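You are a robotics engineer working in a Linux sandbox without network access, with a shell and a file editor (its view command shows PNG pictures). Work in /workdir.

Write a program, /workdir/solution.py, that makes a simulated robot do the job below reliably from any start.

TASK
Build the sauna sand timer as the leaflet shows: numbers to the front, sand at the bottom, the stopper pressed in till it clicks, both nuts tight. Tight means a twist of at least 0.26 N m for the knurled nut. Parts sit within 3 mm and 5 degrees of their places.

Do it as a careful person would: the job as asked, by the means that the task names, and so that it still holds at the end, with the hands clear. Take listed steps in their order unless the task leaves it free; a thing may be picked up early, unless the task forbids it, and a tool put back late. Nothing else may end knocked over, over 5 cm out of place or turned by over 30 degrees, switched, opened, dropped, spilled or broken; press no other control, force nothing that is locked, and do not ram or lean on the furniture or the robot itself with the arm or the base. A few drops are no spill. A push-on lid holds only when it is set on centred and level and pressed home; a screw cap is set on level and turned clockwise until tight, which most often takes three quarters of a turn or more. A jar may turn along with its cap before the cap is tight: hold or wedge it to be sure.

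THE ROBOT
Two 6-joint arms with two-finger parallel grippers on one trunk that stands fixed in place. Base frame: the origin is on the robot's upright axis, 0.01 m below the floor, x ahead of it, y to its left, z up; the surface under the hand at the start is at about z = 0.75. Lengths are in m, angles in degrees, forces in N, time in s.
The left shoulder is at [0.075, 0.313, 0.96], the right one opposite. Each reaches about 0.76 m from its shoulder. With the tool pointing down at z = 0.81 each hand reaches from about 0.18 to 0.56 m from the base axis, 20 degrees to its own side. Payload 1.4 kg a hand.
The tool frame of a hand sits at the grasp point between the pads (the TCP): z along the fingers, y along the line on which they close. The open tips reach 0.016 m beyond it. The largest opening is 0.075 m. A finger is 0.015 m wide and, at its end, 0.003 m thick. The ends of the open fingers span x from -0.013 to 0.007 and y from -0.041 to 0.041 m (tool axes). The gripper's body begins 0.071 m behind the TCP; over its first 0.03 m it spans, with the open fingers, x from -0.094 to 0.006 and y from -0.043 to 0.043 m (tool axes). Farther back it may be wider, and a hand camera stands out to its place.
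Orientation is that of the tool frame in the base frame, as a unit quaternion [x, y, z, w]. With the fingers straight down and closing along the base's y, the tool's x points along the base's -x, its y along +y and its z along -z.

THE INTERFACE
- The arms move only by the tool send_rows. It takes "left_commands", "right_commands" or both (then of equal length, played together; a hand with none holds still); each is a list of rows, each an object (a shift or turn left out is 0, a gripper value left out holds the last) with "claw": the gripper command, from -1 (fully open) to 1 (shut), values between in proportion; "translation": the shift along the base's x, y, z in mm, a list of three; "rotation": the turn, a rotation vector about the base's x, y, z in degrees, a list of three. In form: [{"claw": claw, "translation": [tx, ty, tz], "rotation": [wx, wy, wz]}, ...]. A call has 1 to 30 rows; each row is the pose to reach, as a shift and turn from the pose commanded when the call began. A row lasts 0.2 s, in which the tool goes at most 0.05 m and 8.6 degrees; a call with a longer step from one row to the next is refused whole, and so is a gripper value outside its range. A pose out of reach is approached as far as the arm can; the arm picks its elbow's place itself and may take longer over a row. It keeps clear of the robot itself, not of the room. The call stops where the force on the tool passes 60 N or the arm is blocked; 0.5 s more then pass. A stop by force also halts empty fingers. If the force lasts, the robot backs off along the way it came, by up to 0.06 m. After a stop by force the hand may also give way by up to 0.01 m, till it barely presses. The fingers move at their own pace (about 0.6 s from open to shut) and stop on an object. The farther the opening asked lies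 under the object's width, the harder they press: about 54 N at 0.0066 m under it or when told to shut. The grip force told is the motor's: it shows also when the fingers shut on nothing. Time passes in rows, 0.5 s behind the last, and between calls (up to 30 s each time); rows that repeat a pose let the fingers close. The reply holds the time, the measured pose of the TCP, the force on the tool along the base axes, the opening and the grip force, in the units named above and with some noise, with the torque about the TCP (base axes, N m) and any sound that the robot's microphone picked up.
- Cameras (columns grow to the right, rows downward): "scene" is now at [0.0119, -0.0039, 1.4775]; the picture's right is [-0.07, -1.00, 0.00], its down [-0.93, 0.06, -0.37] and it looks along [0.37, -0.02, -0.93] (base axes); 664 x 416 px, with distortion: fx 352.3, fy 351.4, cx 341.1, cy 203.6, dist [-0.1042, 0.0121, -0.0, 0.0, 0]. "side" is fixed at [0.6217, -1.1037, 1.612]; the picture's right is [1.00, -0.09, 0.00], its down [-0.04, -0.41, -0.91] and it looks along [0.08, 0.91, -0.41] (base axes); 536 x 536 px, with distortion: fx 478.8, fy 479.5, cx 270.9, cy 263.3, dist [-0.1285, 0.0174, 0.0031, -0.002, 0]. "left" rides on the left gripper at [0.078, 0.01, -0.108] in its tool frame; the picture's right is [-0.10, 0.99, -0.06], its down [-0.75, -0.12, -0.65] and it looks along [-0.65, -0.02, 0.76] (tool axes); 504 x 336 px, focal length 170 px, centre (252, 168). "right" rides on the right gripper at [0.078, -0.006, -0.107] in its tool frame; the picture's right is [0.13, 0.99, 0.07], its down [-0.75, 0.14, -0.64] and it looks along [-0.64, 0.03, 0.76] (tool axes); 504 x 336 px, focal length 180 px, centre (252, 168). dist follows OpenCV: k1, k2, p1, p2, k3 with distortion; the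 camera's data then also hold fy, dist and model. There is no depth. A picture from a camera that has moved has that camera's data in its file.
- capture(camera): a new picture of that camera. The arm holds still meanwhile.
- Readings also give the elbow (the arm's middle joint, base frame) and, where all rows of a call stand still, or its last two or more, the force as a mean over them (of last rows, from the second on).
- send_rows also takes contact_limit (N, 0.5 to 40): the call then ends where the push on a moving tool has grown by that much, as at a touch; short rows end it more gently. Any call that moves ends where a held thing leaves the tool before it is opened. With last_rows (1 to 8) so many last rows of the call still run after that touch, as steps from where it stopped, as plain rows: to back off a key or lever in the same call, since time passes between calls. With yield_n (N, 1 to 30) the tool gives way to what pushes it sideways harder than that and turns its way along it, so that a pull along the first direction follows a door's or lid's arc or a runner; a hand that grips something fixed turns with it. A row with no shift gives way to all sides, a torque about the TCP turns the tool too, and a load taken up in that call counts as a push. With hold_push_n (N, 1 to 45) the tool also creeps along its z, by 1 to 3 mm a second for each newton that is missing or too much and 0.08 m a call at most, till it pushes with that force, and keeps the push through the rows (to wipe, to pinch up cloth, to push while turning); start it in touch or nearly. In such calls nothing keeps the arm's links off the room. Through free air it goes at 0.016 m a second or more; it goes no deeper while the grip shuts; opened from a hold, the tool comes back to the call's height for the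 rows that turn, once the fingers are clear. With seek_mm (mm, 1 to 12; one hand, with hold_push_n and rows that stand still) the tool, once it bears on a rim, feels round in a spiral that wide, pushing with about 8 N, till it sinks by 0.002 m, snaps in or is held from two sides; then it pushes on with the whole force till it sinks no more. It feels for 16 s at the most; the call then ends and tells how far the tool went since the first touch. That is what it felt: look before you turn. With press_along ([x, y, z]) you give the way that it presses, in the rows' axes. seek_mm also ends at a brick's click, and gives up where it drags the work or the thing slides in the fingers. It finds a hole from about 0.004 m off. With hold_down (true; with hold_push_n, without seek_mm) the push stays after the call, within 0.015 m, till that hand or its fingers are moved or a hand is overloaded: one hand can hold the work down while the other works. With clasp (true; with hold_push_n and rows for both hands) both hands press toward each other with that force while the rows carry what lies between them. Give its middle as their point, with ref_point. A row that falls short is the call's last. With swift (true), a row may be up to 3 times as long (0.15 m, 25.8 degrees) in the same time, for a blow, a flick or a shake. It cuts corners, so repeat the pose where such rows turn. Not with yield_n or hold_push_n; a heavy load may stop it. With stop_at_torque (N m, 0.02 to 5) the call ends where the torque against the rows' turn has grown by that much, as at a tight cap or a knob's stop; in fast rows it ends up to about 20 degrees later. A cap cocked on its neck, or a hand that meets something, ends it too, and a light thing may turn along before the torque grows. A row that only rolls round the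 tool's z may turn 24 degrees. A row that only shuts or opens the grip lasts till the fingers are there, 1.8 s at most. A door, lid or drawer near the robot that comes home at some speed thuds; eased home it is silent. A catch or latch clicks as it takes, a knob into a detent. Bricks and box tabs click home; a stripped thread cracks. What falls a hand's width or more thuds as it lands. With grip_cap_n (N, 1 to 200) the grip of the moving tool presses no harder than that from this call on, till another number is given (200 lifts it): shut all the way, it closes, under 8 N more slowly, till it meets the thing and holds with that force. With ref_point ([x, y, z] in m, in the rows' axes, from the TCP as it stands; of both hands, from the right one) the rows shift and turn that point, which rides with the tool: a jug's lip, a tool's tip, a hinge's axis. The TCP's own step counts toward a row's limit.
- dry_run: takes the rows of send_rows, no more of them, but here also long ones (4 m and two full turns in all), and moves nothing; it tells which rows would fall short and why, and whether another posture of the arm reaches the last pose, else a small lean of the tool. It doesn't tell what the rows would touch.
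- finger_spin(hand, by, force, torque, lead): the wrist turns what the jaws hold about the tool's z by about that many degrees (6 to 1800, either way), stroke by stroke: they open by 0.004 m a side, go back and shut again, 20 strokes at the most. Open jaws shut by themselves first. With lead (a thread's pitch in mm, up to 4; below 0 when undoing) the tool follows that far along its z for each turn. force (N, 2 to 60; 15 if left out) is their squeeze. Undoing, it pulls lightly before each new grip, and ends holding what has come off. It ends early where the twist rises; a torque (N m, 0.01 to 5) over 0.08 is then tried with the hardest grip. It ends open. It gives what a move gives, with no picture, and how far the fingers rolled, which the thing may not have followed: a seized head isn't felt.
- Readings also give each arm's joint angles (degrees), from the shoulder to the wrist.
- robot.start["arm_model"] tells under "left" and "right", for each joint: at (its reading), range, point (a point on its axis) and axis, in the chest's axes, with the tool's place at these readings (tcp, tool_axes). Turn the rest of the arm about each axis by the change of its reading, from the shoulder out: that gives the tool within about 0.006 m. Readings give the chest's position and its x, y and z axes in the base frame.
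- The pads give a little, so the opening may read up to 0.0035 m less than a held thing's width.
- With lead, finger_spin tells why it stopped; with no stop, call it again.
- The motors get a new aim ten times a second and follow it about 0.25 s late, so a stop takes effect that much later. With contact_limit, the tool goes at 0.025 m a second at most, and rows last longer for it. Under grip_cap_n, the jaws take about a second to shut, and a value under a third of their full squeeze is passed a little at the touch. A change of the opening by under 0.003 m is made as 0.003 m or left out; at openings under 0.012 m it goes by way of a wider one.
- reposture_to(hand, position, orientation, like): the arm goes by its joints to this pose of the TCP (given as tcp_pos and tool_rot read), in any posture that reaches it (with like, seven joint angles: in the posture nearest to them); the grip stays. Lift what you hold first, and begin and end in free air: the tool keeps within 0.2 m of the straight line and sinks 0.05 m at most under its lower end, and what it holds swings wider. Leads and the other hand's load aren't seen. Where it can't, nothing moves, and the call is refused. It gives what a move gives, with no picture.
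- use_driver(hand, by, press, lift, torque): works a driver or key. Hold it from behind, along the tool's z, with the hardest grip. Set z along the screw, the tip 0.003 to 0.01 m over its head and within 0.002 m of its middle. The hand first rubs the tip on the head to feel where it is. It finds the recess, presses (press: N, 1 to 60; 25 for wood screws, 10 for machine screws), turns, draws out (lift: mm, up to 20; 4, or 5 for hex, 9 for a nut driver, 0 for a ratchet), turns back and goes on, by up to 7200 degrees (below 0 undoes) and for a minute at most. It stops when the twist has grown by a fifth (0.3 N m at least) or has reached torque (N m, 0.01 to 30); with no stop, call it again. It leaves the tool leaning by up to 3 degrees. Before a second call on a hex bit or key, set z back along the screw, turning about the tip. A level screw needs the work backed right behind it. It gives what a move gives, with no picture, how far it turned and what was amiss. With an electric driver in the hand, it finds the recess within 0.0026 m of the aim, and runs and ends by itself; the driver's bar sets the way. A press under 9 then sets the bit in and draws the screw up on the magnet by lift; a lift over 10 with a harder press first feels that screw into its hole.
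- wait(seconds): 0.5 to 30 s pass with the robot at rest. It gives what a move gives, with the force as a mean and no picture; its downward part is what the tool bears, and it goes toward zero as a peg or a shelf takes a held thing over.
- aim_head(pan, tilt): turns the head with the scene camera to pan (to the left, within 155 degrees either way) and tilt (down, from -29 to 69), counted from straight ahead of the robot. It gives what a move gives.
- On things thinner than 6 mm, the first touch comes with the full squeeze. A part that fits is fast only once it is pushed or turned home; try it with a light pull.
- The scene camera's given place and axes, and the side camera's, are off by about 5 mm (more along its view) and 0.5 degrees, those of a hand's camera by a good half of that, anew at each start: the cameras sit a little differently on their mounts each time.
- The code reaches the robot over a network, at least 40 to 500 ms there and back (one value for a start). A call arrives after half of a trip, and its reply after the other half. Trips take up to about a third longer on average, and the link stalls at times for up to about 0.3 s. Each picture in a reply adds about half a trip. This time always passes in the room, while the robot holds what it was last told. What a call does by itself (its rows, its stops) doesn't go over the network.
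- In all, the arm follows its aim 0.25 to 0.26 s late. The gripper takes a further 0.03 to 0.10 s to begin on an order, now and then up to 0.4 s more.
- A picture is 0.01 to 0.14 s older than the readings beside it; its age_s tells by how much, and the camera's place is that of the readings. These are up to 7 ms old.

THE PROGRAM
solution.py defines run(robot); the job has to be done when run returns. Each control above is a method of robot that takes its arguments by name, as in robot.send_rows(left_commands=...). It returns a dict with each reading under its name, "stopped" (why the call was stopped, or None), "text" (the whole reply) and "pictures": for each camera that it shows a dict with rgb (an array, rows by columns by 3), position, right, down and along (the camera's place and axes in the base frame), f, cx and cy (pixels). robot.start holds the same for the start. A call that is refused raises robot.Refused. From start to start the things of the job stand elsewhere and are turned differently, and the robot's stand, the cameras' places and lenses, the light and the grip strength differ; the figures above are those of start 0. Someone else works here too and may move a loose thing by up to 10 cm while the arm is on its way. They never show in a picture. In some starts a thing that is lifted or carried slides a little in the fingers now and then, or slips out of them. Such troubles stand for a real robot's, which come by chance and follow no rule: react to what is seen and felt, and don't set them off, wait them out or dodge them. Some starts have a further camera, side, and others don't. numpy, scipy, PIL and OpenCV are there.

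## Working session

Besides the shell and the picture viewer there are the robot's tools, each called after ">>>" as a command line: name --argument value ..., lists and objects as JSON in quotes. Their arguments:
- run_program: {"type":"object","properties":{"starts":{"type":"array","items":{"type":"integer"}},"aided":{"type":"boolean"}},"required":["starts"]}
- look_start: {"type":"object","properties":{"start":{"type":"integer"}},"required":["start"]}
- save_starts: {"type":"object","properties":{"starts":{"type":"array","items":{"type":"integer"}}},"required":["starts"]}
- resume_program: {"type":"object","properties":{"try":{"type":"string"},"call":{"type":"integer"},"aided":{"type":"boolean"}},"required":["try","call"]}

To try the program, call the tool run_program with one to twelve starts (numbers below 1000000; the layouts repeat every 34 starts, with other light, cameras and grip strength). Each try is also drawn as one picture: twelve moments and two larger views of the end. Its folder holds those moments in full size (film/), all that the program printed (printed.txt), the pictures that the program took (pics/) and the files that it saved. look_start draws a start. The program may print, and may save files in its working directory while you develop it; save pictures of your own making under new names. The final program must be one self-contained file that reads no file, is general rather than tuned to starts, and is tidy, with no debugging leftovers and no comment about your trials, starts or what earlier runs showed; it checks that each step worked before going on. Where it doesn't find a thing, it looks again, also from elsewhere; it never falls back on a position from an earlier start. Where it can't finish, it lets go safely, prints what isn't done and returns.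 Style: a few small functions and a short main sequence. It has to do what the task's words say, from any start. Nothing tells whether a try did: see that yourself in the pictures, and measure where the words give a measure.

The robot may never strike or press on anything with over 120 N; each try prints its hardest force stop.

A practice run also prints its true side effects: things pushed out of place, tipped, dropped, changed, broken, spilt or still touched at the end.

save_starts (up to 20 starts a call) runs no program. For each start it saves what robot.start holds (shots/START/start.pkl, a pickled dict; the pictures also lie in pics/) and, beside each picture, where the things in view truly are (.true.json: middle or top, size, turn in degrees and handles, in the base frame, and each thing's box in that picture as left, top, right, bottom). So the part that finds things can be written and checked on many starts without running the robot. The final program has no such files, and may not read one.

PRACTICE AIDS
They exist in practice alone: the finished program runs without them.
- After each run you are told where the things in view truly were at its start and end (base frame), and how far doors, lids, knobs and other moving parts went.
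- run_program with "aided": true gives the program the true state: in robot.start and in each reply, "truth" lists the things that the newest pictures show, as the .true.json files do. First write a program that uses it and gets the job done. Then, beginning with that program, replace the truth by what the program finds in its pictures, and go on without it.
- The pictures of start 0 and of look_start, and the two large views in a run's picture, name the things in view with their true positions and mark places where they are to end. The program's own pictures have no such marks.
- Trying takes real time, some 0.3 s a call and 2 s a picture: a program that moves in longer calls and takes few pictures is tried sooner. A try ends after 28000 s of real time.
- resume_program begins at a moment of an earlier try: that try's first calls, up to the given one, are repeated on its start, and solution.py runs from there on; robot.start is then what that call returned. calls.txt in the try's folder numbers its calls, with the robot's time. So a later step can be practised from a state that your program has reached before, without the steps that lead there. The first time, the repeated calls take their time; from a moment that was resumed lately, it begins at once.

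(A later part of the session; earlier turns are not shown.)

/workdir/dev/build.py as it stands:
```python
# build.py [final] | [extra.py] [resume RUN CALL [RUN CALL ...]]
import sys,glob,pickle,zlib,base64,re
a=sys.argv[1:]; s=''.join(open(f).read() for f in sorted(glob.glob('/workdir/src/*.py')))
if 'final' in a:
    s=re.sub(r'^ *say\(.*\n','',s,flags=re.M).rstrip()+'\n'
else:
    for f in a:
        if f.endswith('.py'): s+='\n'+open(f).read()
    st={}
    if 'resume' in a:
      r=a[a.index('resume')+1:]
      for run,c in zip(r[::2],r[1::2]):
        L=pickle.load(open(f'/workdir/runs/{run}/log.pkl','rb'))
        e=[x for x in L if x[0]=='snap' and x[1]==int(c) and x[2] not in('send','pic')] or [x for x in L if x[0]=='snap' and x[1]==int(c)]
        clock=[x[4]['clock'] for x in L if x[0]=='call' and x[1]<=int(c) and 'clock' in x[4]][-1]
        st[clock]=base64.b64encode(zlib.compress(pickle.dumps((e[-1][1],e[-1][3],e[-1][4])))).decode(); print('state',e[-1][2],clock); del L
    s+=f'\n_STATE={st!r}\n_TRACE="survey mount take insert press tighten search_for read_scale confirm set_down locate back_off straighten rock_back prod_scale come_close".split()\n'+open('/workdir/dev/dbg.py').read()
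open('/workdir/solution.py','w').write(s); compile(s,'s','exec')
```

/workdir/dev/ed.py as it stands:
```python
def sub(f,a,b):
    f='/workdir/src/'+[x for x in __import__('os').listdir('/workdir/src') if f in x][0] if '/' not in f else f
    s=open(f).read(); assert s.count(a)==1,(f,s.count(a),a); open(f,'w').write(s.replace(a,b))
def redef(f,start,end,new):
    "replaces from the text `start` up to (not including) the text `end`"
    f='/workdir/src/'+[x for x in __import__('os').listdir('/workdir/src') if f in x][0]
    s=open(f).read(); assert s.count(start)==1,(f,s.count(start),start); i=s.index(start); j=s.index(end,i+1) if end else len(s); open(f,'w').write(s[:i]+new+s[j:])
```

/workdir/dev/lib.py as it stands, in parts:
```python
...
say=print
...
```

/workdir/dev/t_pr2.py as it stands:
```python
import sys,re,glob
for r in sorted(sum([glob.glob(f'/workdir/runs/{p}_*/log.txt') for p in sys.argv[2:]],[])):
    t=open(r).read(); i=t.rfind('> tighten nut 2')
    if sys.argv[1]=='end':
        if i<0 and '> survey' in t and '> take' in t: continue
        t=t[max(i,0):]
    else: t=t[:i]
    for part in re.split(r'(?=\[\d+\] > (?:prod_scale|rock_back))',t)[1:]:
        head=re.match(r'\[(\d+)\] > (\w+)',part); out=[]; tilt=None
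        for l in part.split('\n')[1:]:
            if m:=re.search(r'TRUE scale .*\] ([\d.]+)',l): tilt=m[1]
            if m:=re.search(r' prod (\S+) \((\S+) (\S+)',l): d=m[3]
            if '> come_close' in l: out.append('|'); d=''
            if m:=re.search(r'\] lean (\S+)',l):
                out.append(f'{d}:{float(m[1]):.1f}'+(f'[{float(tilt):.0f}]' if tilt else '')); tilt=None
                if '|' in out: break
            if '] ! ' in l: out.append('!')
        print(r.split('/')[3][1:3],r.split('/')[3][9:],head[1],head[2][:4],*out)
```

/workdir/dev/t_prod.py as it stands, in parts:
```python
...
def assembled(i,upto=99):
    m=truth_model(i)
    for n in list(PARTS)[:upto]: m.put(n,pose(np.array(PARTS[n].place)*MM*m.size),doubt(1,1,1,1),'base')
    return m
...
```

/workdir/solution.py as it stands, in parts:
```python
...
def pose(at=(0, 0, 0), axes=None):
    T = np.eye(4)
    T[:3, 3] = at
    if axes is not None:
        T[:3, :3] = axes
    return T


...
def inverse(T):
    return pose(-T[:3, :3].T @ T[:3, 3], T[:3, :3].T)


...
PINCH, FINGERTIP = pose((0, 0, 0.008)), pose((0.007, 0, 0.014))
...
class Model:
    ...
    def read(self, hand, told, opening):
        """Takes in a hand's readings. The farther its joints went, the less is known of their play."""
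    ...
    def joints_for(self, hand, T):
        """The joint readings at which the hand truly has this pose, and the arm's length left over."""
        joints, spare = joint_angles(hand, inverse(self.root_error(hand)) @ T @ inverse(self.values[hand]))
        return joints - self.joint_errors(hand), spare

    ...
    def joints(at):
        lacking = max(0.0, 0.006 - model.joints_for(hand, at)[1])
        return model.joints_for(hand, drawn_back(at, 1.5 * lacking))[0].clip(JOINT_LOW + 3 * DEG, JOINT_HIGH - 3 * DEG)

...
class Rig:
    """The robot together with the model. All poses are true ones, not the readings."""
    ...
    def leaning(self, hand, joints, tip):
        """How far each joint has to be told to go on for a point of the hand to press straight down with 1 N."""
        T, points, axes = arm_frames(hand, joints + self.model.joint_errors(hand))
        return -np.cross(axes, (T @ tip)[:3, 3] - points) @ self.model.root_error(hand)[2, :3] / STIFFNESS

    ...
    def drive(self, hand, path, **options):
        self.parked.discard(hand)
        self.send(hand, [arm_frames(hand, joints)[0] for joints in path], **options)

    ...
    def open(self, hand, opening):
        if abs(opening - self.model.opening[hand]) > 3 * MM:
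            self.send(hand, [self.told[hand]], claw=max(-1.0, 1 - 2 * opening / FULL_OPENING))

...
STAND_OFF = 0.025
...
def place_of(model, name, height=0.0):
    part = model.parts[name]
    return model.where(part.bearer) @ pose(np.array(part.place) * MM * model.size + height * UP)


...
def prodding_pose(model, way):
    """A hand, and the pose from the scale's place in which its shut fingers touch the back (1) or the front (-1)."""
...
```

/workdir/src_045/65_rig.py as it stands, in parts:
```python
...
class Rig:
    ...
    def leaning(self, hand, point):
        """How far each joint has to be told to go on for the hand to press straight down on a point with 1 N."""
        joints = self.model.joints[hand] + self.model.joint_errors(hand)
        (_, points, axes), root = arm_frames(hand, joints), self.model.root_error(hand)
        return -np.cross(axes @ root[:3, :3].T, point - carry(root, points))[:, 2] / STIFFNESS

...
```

```bash
cd /workdir; cp solution_073.py solution.py; df -h /workdir /tmp | cat; free -m; du -sh runs shots; ls -la runs/075_*/log.* | cut -c24-; for s in 235 293; do tail -n 4 runs/075_start$s/log.txt | cut -c1-200; tail -n 3 runs/075_start$s/printed.txt; tail -n 2 runs/075_start$s/calls.txt; done; ps aux --sort=-rss | head -5 | cut -c1-160; cat /sys/fs/cgroup/memory.events /sys/fs/cgroup/memory.max /sys/fs/cgroup/memory.peak 2>/dev/null; cd dev; python t_pr2.py end 075; echo; python t_pr2.py first 075; grep -h " back " ../runs/075_*/log.txt | tr '\n' ' '
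```

```text
Filesystem      Size  Used Avail Use% Mounted on
/dev/vda        252G   37G   45G  45% /
/dev/vda        252G   37G   45G  45% /
               total        used        free      shared  buff/cache   available
Mem:            3984         400        2910          13         946        3584
Swap:              0           0           0
33G	runs
191M	shots
t 245642712 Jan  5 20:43 runs/075_start235/log.pkl
t     37914 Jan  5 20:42 runs/075_start235/log.txt
t     39958 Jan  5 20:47 runs/075_start249/log.txt
t 270765071 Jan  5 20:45 runs/075_start256/log.pkl
t     36359 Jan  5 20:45 runs/075_start256/log.txt
t 278261204 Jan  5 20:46 runs/075_start259/log.pkl
t     36229 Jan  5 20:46 runs/075_start259/log.txt
t     38238 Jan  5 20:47 runs/075_start266/log.txt
t     33793 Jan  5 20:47 runs/075_start287/log.txt
t     35600 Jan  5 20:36 runs/075_start293/log.txt
t 299127140 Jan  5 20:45 runs/075_start295/log.pkl
t     37584 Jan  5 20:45 runs/075_start295/log.txt
t 222733443 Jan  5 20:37 runs/075_start296/log.pkl
t     29865 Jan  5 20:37 runs/075_start296/log.txt
t 299428090 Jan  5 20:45 runs/075_start303/log.pkl
t     38526 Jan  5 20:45 runs/075_start303/log.txt
t     41240 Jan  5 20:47 runs/075_start306/log.txt
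t 257543941 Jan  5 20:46 runs/075_start308/log.pkl
t     39947 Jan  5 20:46 runs/075_start308/log.txt
[1008] > come_close scale
[1012] leans 4.1:15 2.8:21 4.2:24 -0.1:49 -0.1:50 -5.0:30 -8.2:27
[1012] lean -0.64 0.73
[1017] cpu 149
Nut 1 is tight, with a twist of 0.40 N m.
Nut 2 is tight, with a twist of 0.38 N m.
The sand timer is built.
1016 1924.9 s wait
1017 1924.9 s capture
[836]  turned 0.09 (-3.1 -0.4 0.6) (0.7 -0.2 -0.3)
[839]    settle (-0.2 -0.5 0.8) 0.0 0.0 (0.0 -0.1 -0.4 0.4 0.3 -0.1)
[841]  turned -0.0 (0.9 0.3 4.3) (-0.3 -2.0 -1.3)
[842]  turned 0.02 (-2.2 0.2 2.3) (0.1 -0.6 -1.3)
Nut 1 is tight, with a twist of 0.43 N m.
Nut 2: stopped in row 9 (left hand): the held thing left the tool; the commanded pose is now the measured one.
Nut 2: the right hand has no clear way.
844 1698.6 s send_rows
845 1701.5 s send_rows
USER       PID %CPU %MEM    VSZ   RSS TTY      STAT START   TIME COMMAND
root         1  0.4  0.3  69120 16096 ?        S<Ll Jan04   9:35 /process_api --firecracker-init --addr 0.0.0.0:2024 --max-ws-buffer-size 32768 --block-local-co
agent    23306  0.0  0.1   7112  4232 ?        R    20:48   0:00 ps aux --sort=-rss
agent      451  0.0  0.0   6184  3428 ?        Ss   Jan04   0:02 bash /dev/fd/3
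75 235 851 prod 3.3:4.5 2.2:3.6[5] 2.5:3.8 1.0:2.6[4] -0.2:1.1[2] -1.0:0.8[1] | :-1.8[1]
75 235 891 rock | :4.5[6]
75 235 911 prod 5.2:4.5 3.3:4.5 2.4:4.0[5] 1.1:2.5[3] -0.4:1.3[2] -1.1:-0.7[0] | :-0.7
75 235 951 rock | :4.7[6]
75 235 972 prod 3.6:4.6 3.2:4.6 2.6:3.7[5] 0.6:2.0[3] 0.9:2.2 -1.3:-1.0[0] | :-0.6
75 249 934 rock | :4.2[6]
75 249 953 prod 4.8:4.7 1.6:2.6[3] 1.5:2.7[4] 1.7:2.8 0.5:1.4[2] 0.3:1.4 -2.1:-0.9[1] | :-0.5[0]
75 249 997 rock
75 256 806 prod 4.3:4.7 3.1:4.0[5] 2.1:3.4[4] 1.2:2.3[3] -0.2:1.1[2] -1.3:-0.6[0] | :-0.7
75 256 846 rock | :4.4[6]
75 256 865 prod 3.5:4.5 2.2:3.1[4] 2.3:2.8 1.7:2.4[3] 0.3:1.6[2] -1.2:-1.6[1] | :-1.5
75 256 904 rock | :4.5[6]
75 256 924 prod 3.7:4.4 2.8:3.6[5] 2.8:3.6 1.0:2.1[3] 0.6:1.6 -1.9:-0.7[0] | :0.4[1]
75 259 853 rock | :4.5[6]
75 259 874 prod 4.9:4.0[5] 2.9:2.5[4] 2.6:2.5 1.6:1.8[3] 0.2:0.4[1] | :0.3
75 259 912 rock | :4.5[6]
75 259 933 prod 4.6:3.8[5] 3.6:3.4[4] 2.1:2.0[3] 0.9:1.5[2] 0.3:0.8[1] | :4.8[6]
75 259 971 prod 4.3:4.5 3.9:4.4 3.0:3.6[5] -0.1:0.9[2] -0.4:-0.3[0] | :-0.7
75 266 807 prod 4.8:4.3[5] 3.3:2.9[4] 1.8:1.9[3] 1.3:1.6[2] 0.9:1.3 -1.1:-0.3[0] | :-4.2[5]
75 266 848 rock | :4.5[6]
75 266 869 prod 4.0:3.8[5] 3.5:3.6[4] 2.7:2.4[3] 1.2:1.7[2] 0.4:1.2 -0.0:-0.7[0] | :-0.8
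75 266 909 rock | :4.5[6]
75 266 930 prod 4.7:4.5[5] 3.7:3.1[4] 2.2:2.3[3] 0.3:1.2[2] 0.8:1.2 -0.1:-3.5[1] | :-1.9
75 266 970 rock | :4.4[6]
75 266 991 prod 4.9:4.6[5] 3.3:3.3[4] 2.4:2.5[3] 0.9:1.2[2] -0.2:-0.1[0] | :-0.5
75 266 1027 rock | :4.4[6]
75 266 1049 prod 4.2:3.9[5] 2.6:2.5[3] 2.2:2.0[3] 1.5:1.8[2] 1.2:1.7[2] -1.3:-0.5[0]
75 287 713 rock | :-3.6[4]
75 287 732 rock | :4.6[6]
75 287 751 prod 2.6:4.9 3.7:4.9 1.9:3.8[5] 0.8:2.5[3] 0.6:2.1 -1.4:-0.0[0] | :-2.6
75 287 792 rock | :4.7[6]
75 287 814 prod 3.5:4.7 2.6:4.8 1.9:3.9[5] 1.5:3.0[4] 0.0:1.5[2] -1.3:-3.5[4] | :-3.5
75 287 855 rock | :2.7[3]
75 287 877 prod 4.8:2.9 3.2:2.7 1.6:2.7 0.4:2.0[2] -0.6:-1.3[1] | :-2.9
75 287 914 rock | :4.7[6]
75 287 935 prod 3.9:4.5 1.4:3.7[5] 2.5:3.9[5] 2.5:3.6[5] 0.6:2.1[3] -0.8:0.6[1] | :-1.6
75 287 976 rock
75 295 830 prod 4.3:4.8 4.2:4.9 1.2:3.2[4] 1.4:3.2 1.1:2.9 0.1:2.0[3] -3.1:-1.4[1] | :-1.4
75 295 874 rock | :4.7[6]
75 295 894 prod 5.0:4.9 3.3:4.8 1.7:3.8[5] 1.4:3.1[4] 0.1:2.0[3] -0.6:1.0[1] -2.2:0.2[0] | :-0.7
75 295 938 rock | :4.7[6]
75 295 958 prod 3.9:4.9 4.0:4.9 1.2:2.7[3] 0.9:2.7 0.7:2.7 -0.8:-3.4[4] | :-3.8
75 295 997 rock | :4.5[6]
75 295 1017 prod 4.4:4.9 3.0:4.8 2.4:3.4[4] 1.4:3.2 0.7:2.2[3] -1.1:-1.6[1] | :-1.5
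75 296 797 rock | :-1.1
75 296 815 rock | :-0.0
75 303 798 prod 5.0:4.6 2.7:3.9[5] 2.9:3.9 0.4:1.0[2] 0.2:0.9 0.0:0.8 | :4.5[6]
75 303 838 prod 5.0:4.5 4.1:4.4 1.2:2.7[4] 0.9:2.4[3] 0.4:1.4[2] -1.3:-0.6[0] | :-0.5
75 303 880 rock | :4.6[6]
75 303 901 prod 3.9:4.5 3.1:4.4 1.9:3.3[4] 0.9:2.4[3] 0.0:1.5[2] 0.4:1.7[3] -2.5:-0.5[0] | :-4.1[4]
75 303 945 rock | :2.1[3]
75 303 965 prod 3.0:2.4 2.9:2.4 3.0:2.4 1.8:2.4 0.2:1.3[2] -1.2:-1.2[1] | :-1.6
75 303 1005 rock | :4.5[6]
75 303 1026 prod 5.1:4.5 2.9:4.4 1.3:3.1[4] 1.5:3.1 -0.3:1.2[2] -0.5:1.0 -1.2:-0.4[0] | :-0.6
75 306 937 prod 4.3:3.4[4] 3.1:2.9[3] 1.7:2.2[2] 1.0:1.7 0.4:1.2[1] -0.1:0.1[0] | :-0.2
75 306 980 rock | :4.7[6]
75 306 999 prod 4.2:3.5[4] 2.7:2.9[3] 2.1:2.3[3] 0.7:1.5[2] 0.8:1.5[2] -0.1:0.9[1] -1.7:-0.4[0] | :-1.1[1]
75 306 1045 rock | :5.1[6]
75 306 1064 prod
75 308 943 rock | :0.2
75 308 961 rock | :0.1

75 259 143 prod 4.6:4.6 3.0:3.2[4] 2.3:2.5[3] 1.5:1.8 0.0:-0.4[0] | :-0.7
75 266 64 prod 4.1:4.7[5] 2.8:2.6[4] 1.6:1.8[3] 1.3:1.2[2] -0.1:-0.6[0] | :-0.7
75 293 144 prod -5.1:-3.6[4] -2.6:-1.3[1] -2.6:-0.2[0] | :-0.8
75 295 140 prod 4.1:4.8 3.0:4.1[5] 1.5:2.5[3] 1.4:2.6 0.4:1.7[2] -2.3:-0.4[1] | :-1.5
75 296 66 prod -4.4:-1.9 -3.4:-2.0 -1.4:4.8[6] | :4.5
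75 296 97 prod 5.0:4.6 3.2:3.5[5] 2.0:2.4[3] 1.6:2.0 0.9:1.6[2] -2.0:-0.9[1] | :-0.6[0]
[887]  back (-4.0 24.9 2.7) 55.89 [947]  back (-4.2 24.6 1.8) 55.91 [1008]  back (-3.7 27.6 3.9) 55.91 [993]  back (-4.0 24.4 1.7) 56.14 [843]  back (-4.4 23.6 3.9) 55.2 [901]  back (-3.8 24.1 3.0) 55.21 [960]  back (-4.8 24.0 3.8) 55.22 [177]  back (-5.0 23.6 4.1) 58.12 [908]  back (-3.7 23.0 2.3) 81.37 [967]  back (-2.7 22.3 2.2) 81.39 [1005]  back (-4.7 22.8 3.3) 58.19 [97]  back (4.4 22.6 1.7) 61.74 [845]  back (-3.7 24.4 1.5) 78.34 [906]  back (-3.8 23.6 0.8) 78.35 [967]  back (-3.4 23.3 0.6) 78.35 [1024]  back (-3.0 23.7 1.5) 78.36 [788]  back (2.6 21.9 0.4) 61.63 [851]  back (2.7 23.0 0.8) 61.71 [910]  back (2.8 22.8 -0.3) 61.78 [972]  back (3.0 22.2 0.2) 61.85 [170]  back (-4.0 -26.1 -4.6) 61.34 [178]  back (-3.5 24.3 1.7) 59.45 [870]  back (-3.6 23.3 1.6) 55.9 [934]  back (-3.9 24.6 2.3) 55.91 [994]  back (-3.3 24.8 2.0) 55.9 [1053]  back (-3.1 24.4 2.2) 55.88 [94]  back (-3.4 -24.6 -3.8) 60.87 [137]  back (3.5 23.6 2.2) 63.81 [834]  back (-4.4 25.6 2.0) 55.84 [876]  back (-4.4 25.9 2.8) 55.9 [941]  back (-4.4 24.1 2.1) 55.95 [1001]  back (-3.8 25.6 1.5) 55.98 [1066]  back (-3.9 25.2 1.7) 56.0 [975]  back (-4.8 27.1 0.9) 74.53 [1041]  back (-5.0 26.6 2.6) 74.52 
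```

>>> run_program --starts '[266,287,296,300,301,303,295]' --aided true

```text
start 266: the program ran to its end; ended at 571 s after 347 calls; force stops 0; side effects: none; picture: runs/076_start266/film.png
truly, at the start (base frame, m): minute scale middle [0.522, 0.269, 0.808], turned -91.0 degrees; sand glass middle [0.517, 0.164, 0.813], turned -154.0 degrees; spindle middle [0.4, 0.273, 0.804], turned -122.0 degrees; spindle middle [0.384, 0.189, 0.804], turned -145.0 degrees; timer crossbar middle [0.499, -0.237, 0.77], turned 105.0 degrees; timer washer middle [0.414, -0.243, 0.766], turned -67.0 degrees; timer washer middle [0.41, -0.308, 0.766], turned 87.0 degrees; rubber stopper middle [0.353, -0.109, 0.767], turned 134.0 degrees; knurled nut middle [0.34, -0.256, 0.764], turned -21.0 degrees; knurled nut middle [0.306, -0.313, 0.764], turned -179.0 degrees
truly, at the end (base frame, m): minute scale middle [0.472, -0.016, 0.814], turned -93.0 degrees; sand glass middle [0.517, 0.164, 0.813], turned -154.0 degrees; spindle middle [0.4, 0.273, 0.804], turned -122.0 degrees; spindle middle [0.384, 0.189, 0.804], turned -145.0 degrees; timer crossbar middle [0.499, -0.237, 0.77], turned 105.0 degrees; timer washer middle [0.414, -0.243, 0.766], turned -67.0 degrees; timer washer middle [0.41, -0.308, 0.766], turned 87.0 degrees; rubber stopper middle [0.353, -0.109, 0.767], turned 134.0 degrees; knurled nut middle [0.34, -0.256, 0.764], turned -21.0 degrees; knurled nut middle [0.306, -0.313, 0.764], turned -179.0 degrees
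Not in place: glass, spindle 1, spindle 2, crossbar, stopper, washer 1, washer 2, nut 1, nut 2.

start 287: the program ran to its end; ended at 813 s after 454 calls; force stops 0; side effects: none; picture: runs/076_start287/film.png
truly, at the start (base frame, m): minute scale middle [0.476, 0.395, 0.8], turned 98.0 degrees; sand glass middle [0.489, 0.292, 0.805], turned -171.0 degrees; spindle middle [0.336, 0.387, 0.795], turned 5.0 degrees; spindle middle [0.339, 0.259, 0.795], turned 177.0 degrees; timer crossbar middle [0.56, -0.116, 0.762], turned 131.0 degrees; timer washer middle [0.459, -0.122, 0.758], turned -82.0 degrees; timer washer middle [0.467, -0.187, 0.758], turned -110.0 degrees; rubber stopper middle [0.427, -0.063, 0.759], turned -12.0 degrees; knurled nut middle [0.396, -0.143, 0.757], turned 31.0 degrees; knurled nut middle [0.405, -0.198, 0.757], turned 126.0 degrees
truly, at the end (base frame, m): minute scale middle [0.479, 0.11, 0.806], turned -82.0 degrees; sand glass middle [0.489, 0.292, 0.805], turned -171.0 degrees; spindle middle [0.336, 0.387, 0.795], turned 5.0 degrees; spindle middle [0.339, 0.259, 0.795], turned 177.0 degrees; timer crossbar middle [0.56, -0.116, 0.762], turned 131.0 degrees; timer washer middle [0.459, -0.122, 0.758], turned -82.0 degrees; timer washer middle [0.467, -0.187, 0.758], turned -110.0 degrees; rubber stopper middle [0.427, -0.063, 0.759], turned -12.0 degrees; knurled nut middle [0.396, -0.143, 0.757], turned 31.0 degrees; knurled nut middle [0.405, -0.198, 0.757], turned 126.0 degrees
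Not in place: glass, spindle 1, spindle 2, crossbar, stopper, washer 1, washer 2, nut 1, nut 2.

start 296: the program ran to its end; ended at 510 s after 301 calls; force stops 0; side effects: none; picture: runs/076_start296/film.png
truly, at the start (base frame, m): minute scale middle [0.519, 0.315, 0.799], turned 90.0 degrees; sand glass middle [0.518, 0.207, 0.804], turned -24.0 degrees; spindle middle [0.389, 0.277, 0.794], turned -160.0 degrees; spindle middle [0.36, 0.218, 0.794], turned -31.0 degrees; timer crossbar middle [0.528, -0.238, 0.758], turned 35.0 degrees; timer washer middle [0.431, -0.217, 0.755], turned 100.0 degrees; timer washer middle [0.432, -0.286, 0.755], turned -97.0 degrees; rubber stopper middle [0.372, -0.134, 0.756], turned -164.0 degrees; knurled nut middle [0.348, -0.203, 0.753], turned 97.0 degrees; knurled nut middle [0.357, -0.262, 0.753], turned -97.0 degrees; sand timer kit board middle [0.431, 0.019, 0.753], turned -90.0 degrees; timer base middle [0.463, 0.02, 0.817], turned -90.0 degrees
truly, at the end (base frame, m): minute scale middle [0.482, 0.02, 0.805], turned -90.0 degrees; sand glass middle [0.518, 0.207, 0.804], turned -24.0 degrees; spindle middle [0.389, 0.277, 0.794], turned -160.0 degrees; spindle middle [0.36, 0.218, 0.794], turned -31.0 degrees; timer crossbar middle [0.528, -0.238, 0.758], turned 35.0 degrees; timer washer middle [0.431, -0.217, 0.755], turned 100.0 degrees; timer washer middle [0.432, -0.286, 0.755], turned -97.0 degrees; rubber stopper middle [0.372, -0.134, 0.756], turned -164.0 degrees; knurled nut middle [0.348, -0.203, 0.753], turned 97.0 degrees; knurled nut middle [0.357, -0.262, 0.753], turned -97.0 degrees
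Not in place: glass, spindle 1, spindle 2, crossbar, stopper, washer 1, washer 2, nut 1, nut 2.

start 300: the program ran to its end; ended at 748 s after 376 calls; force stops 0; side effects: none; picture: runs/076_start300/film.png
truly, at the start (base frame, m): minute scale middle [0.522, 0.269, 0.808], turned -93.0 degrees; sand glass middle [0.517, 0.164, 0.813], turned -154.0 degrees; spindle middle [0.4, 0.273, 0.804], turned -122.0 degrees; spindle middle [0.384, 0.189, 0.804], turned -145.0 degrees; timer crossbar middle [0.499, -0.237, 0.77], turned 105.0 degrees; timer washer middle [0.413, -0.243, 0.766], turned -67.0 degrees; timer washer middle [0.41, -0.308, 0.766], turned 87.0 degrees; rubber stopper middle [0.353, -0.109, 0.767], turned 134.0 degrees; knurled nut middle [0.34, -0.256, 0.764], turned -21.0 degrees; knurled nut middle [0.306, -0.313, 0.764], turned -179.0 degrees; timer base middle [0.455, -0.015, 0.826], turned -93.0 degrees; sand timer kit board middle [0.423, -0.014, 0.764], turned -93.0 degrees
truly, at the end (base frame, m): minute scale middle [0.474, -0.015, 0.814], turned -93.0 degrees; sand glass middle [0.517, 0.164, 0.813], turned -154.0 degrees; spindle middle [0.4, 0.273, 0.804], turned -122.0 degrees; spindle middle [0.384, 0.189, 0.804], turned -145.0 degrees; timer crossbar middle [0.499, -0.237, 0.77], turned 105.0 degrees; timer washer middle [0.413, -0.243, 0.766], turned -67.0 degrees; timer washer middle [0.41, -0.308, 0.766], turned 87.0 degrees; rubber stopper middle [0.353, -0.109, 0.767], turned 134.0 degrees; knurled nut middle [0.34, -0.256, 0.764], turned -21.0 degrees; knurled nut middle [0.306, -0.313, 0.764], turned -179.0 degrees
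Not in place: glass, spindle 1, spindle 2, crossbar, stopper, washer 1, washer 2, nut 1, nut 2.

start 301: the program ran to its end; ended at 726 s after 367 calls; force stops 0; side effects: none; picture: runs/076_start301/film.png
truly, at the start (base frame, m): minute scale middle [0.557, 0.297, 0.799], turned -93.0 degrees; sand glass middle [0.553, 0.194, 0.804], turned 150.0 degrees; spindle middle [0.422, 0.316, 0.794], turned 42.0 degrees; spindle middle [0.404, 0.207, 0.794], turned 136.0 degrees; timer crossbar middle [0.545, -0.206, 0.762], turned -60.0 degrees; timer washer middle [0.447, -0.202, 0.757], turned -79.0 degrees; timer washer middle [0.445, -0.266, 0.757], turned 115.0 degrees; rubber stopper middle [0.418, -0.076, 0.759], turned 150.0 degrees; knurled nut middle [0.362, -0.173, 0.756], turned -134.0 degrees; knurled nut middle [0.326, -0.28, 0.756], turned 142.0 degrees; sand timer kit board middle [0.46, 0.022, 0.756], turned -93.0 degrees; timer base middle [0.49, 0.02, 0.816], turned -93.0 degrees
truly, at the end (base frame, m): minute scale middle [0.509, 0.02, 0.805], turned -93.0 degrees; sand glass middle [0.553, 0.194, 0.804], turned 150.0 degrees; spindle middle [0.422, 0.316, 0.794], turned 42.0 degrees; spindle middle [0.404, 0.207, 0.794], turned 136.0 degrees; timer crossbar middle [0.545, -0.206, 0.762], turned -60.0 degrees; timer washer middle [0.447, -0.202, 0.757], turned -79.0 degrees; timer washer middle [0.445, -0.266, 0.757], turned 115.0 degrees; rubber stopper middle [0.418, -0.076, 0.759], turned 150.0 degrees; knurled nut middle [0.362, -0.173, 0.756], turned -134.0 degrees; knurled nut middle [0.326, -0.28, 0.756], turned 142.0 degrees
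Not in place: glass, spindle 1, spindle 2, crossbar, stopper, washer 1, washer 2, nut 1, nut 2.

start 303: the program ran to its end; ended at 743 s after 405 calls; force stops 0; side effects: none; picture: runs/076_start303/film.png
truly, at the start (base frame, m): minute scale middle [0.616, 0.158, 0.793], turned 89.0 degrees; sand glass middle [0.618, 0.058, 0.8], turned 24.0 degrees; spindle middle [0.494, 0.166, 0.79], turned 32.0 degrees; spindle middle [0.492, 0.097, 0.79], turned -31.0 degrees; timer crossbar middle [0.536, -0.348, 0.757], turned -154.0 degrees; timer washer middle [0.46, -0.332, 0.752], turned 69.0 degrees; timer washer middle [0.448, -0.397, 0.752], turned -97.0 degrees; rubber stopper middle [0.448, -0.258, 0.753], turned -84.0 degrees; knurled nut middle [0.382, -0.336, 0.751], turned 43.0 degrees; knurled nut middle [0.363, -0.39, 0.751], turned 98.0 degrees
truly, at the end (base frame, m): minute scale middle [0.552, -0.114, 0.801], turned -100.0 degrees; sand glass middle [0.618, 0.058, 0.8], turned 24.0 degrees; spindle middle [0.494, 0.166, 0.79], turned 32.0 degrees; spindle middle [0.487, 0.081, 0.79], turned -34.0 degrees; timer crossbar middle [0.536, -0.348, 0.757], turned -154.0 degrees; timer washer middle [0.46, -0.332, 0.752], turned 69.0 degrees; timer washer middle [0.448, -0.397, 0.752], turned -97.0 degrees; rubber stopper middle [0.448, -0.258, 0.753], turned -84.0 degrees; knurled nut middle [0.382, -0.336, 0.751], turned 43.0 degrees; knurled nut middle [0.363, -0.39, 0.751], turned 98.0 degrees
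Not in place: glass, spindle 1, spindle 2, crossbar, stopper, washer 1, washer 2, nut 1, nut 2.

start 295: the program ran to its end; ended at 864 s after 452 calls; force stops 0; side effects: none; picture: runs/076_start295/film.png
truly, at the start (base frame, m): minute scale middle [0.617, 0.128, 0.797], turned 68.0 degrees; sand glass middle [0.619, 0.028, 0.804], turned -35.0 degrees; spindle middle [0.509, 0.133, 0.795], turned 153.0 degrees; spindle middle [0.482, 0.069, 0.795], turned 68.0 degrees; timer crossbar middle [0.556, -0.37, 0.761], turned -146.0 degrees; timer washer middle [0.448, -0.354, 0.757], turned 97.0 degrees; timer washer middle [0.433, -0.419, 0.757], turned -86.0 degrees; rubber stopper middle [0.437, -0.234, 0.758], turned -64.0 degrees; knurled nut middle [0.348, -0.33, 0.756], turned 54.0 degrees; knurled nut middle [0.339, -0.403, 0.756], turned 62.0 degrees; sand timer kit board middle [0.497, -0.131, 0.756], turned -102.0 degrees; timer base middle [0.528, -0.137, 0.817], turned -102.0 degrees
truly, at the end (base frame, m): minute scale middle [0.551, -0.142, 0.805], turned -102.0 degrees; sand glass middle [0.619, 0.028, 0.804], turned -35.0 degrees; spindle middle [0.509, 0.133, 0.795], turned 153.0 degrees; spindle middle [0.488, 0.056, 0.795], turned 71.0 degrees; timer crossbar middle [0.556, -0.37, 0.761], turned -146.0 degrees; timer washer middle [0.448, -0.354, 0.757], turned 97.0 degrees; timer washer middle [0.433, -0.419, 0.757], turned -86.0 degrees; rubber stopper middle [0.437, -0.234, 0.758], turned -64.0 degrees; knurled nut middle [0.348, -0.33, 0.756], turned 54.0 degrees; knurled nut middle [0.339, -0.403, 0.756], turned 62.0 degrees
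.get('TROUBLES', 2): raise RuntimeError('cap')
                                                                                                             ^^^^^^^^^^^^^^^^^^^^^^^^^
RuntimeError: cap
```

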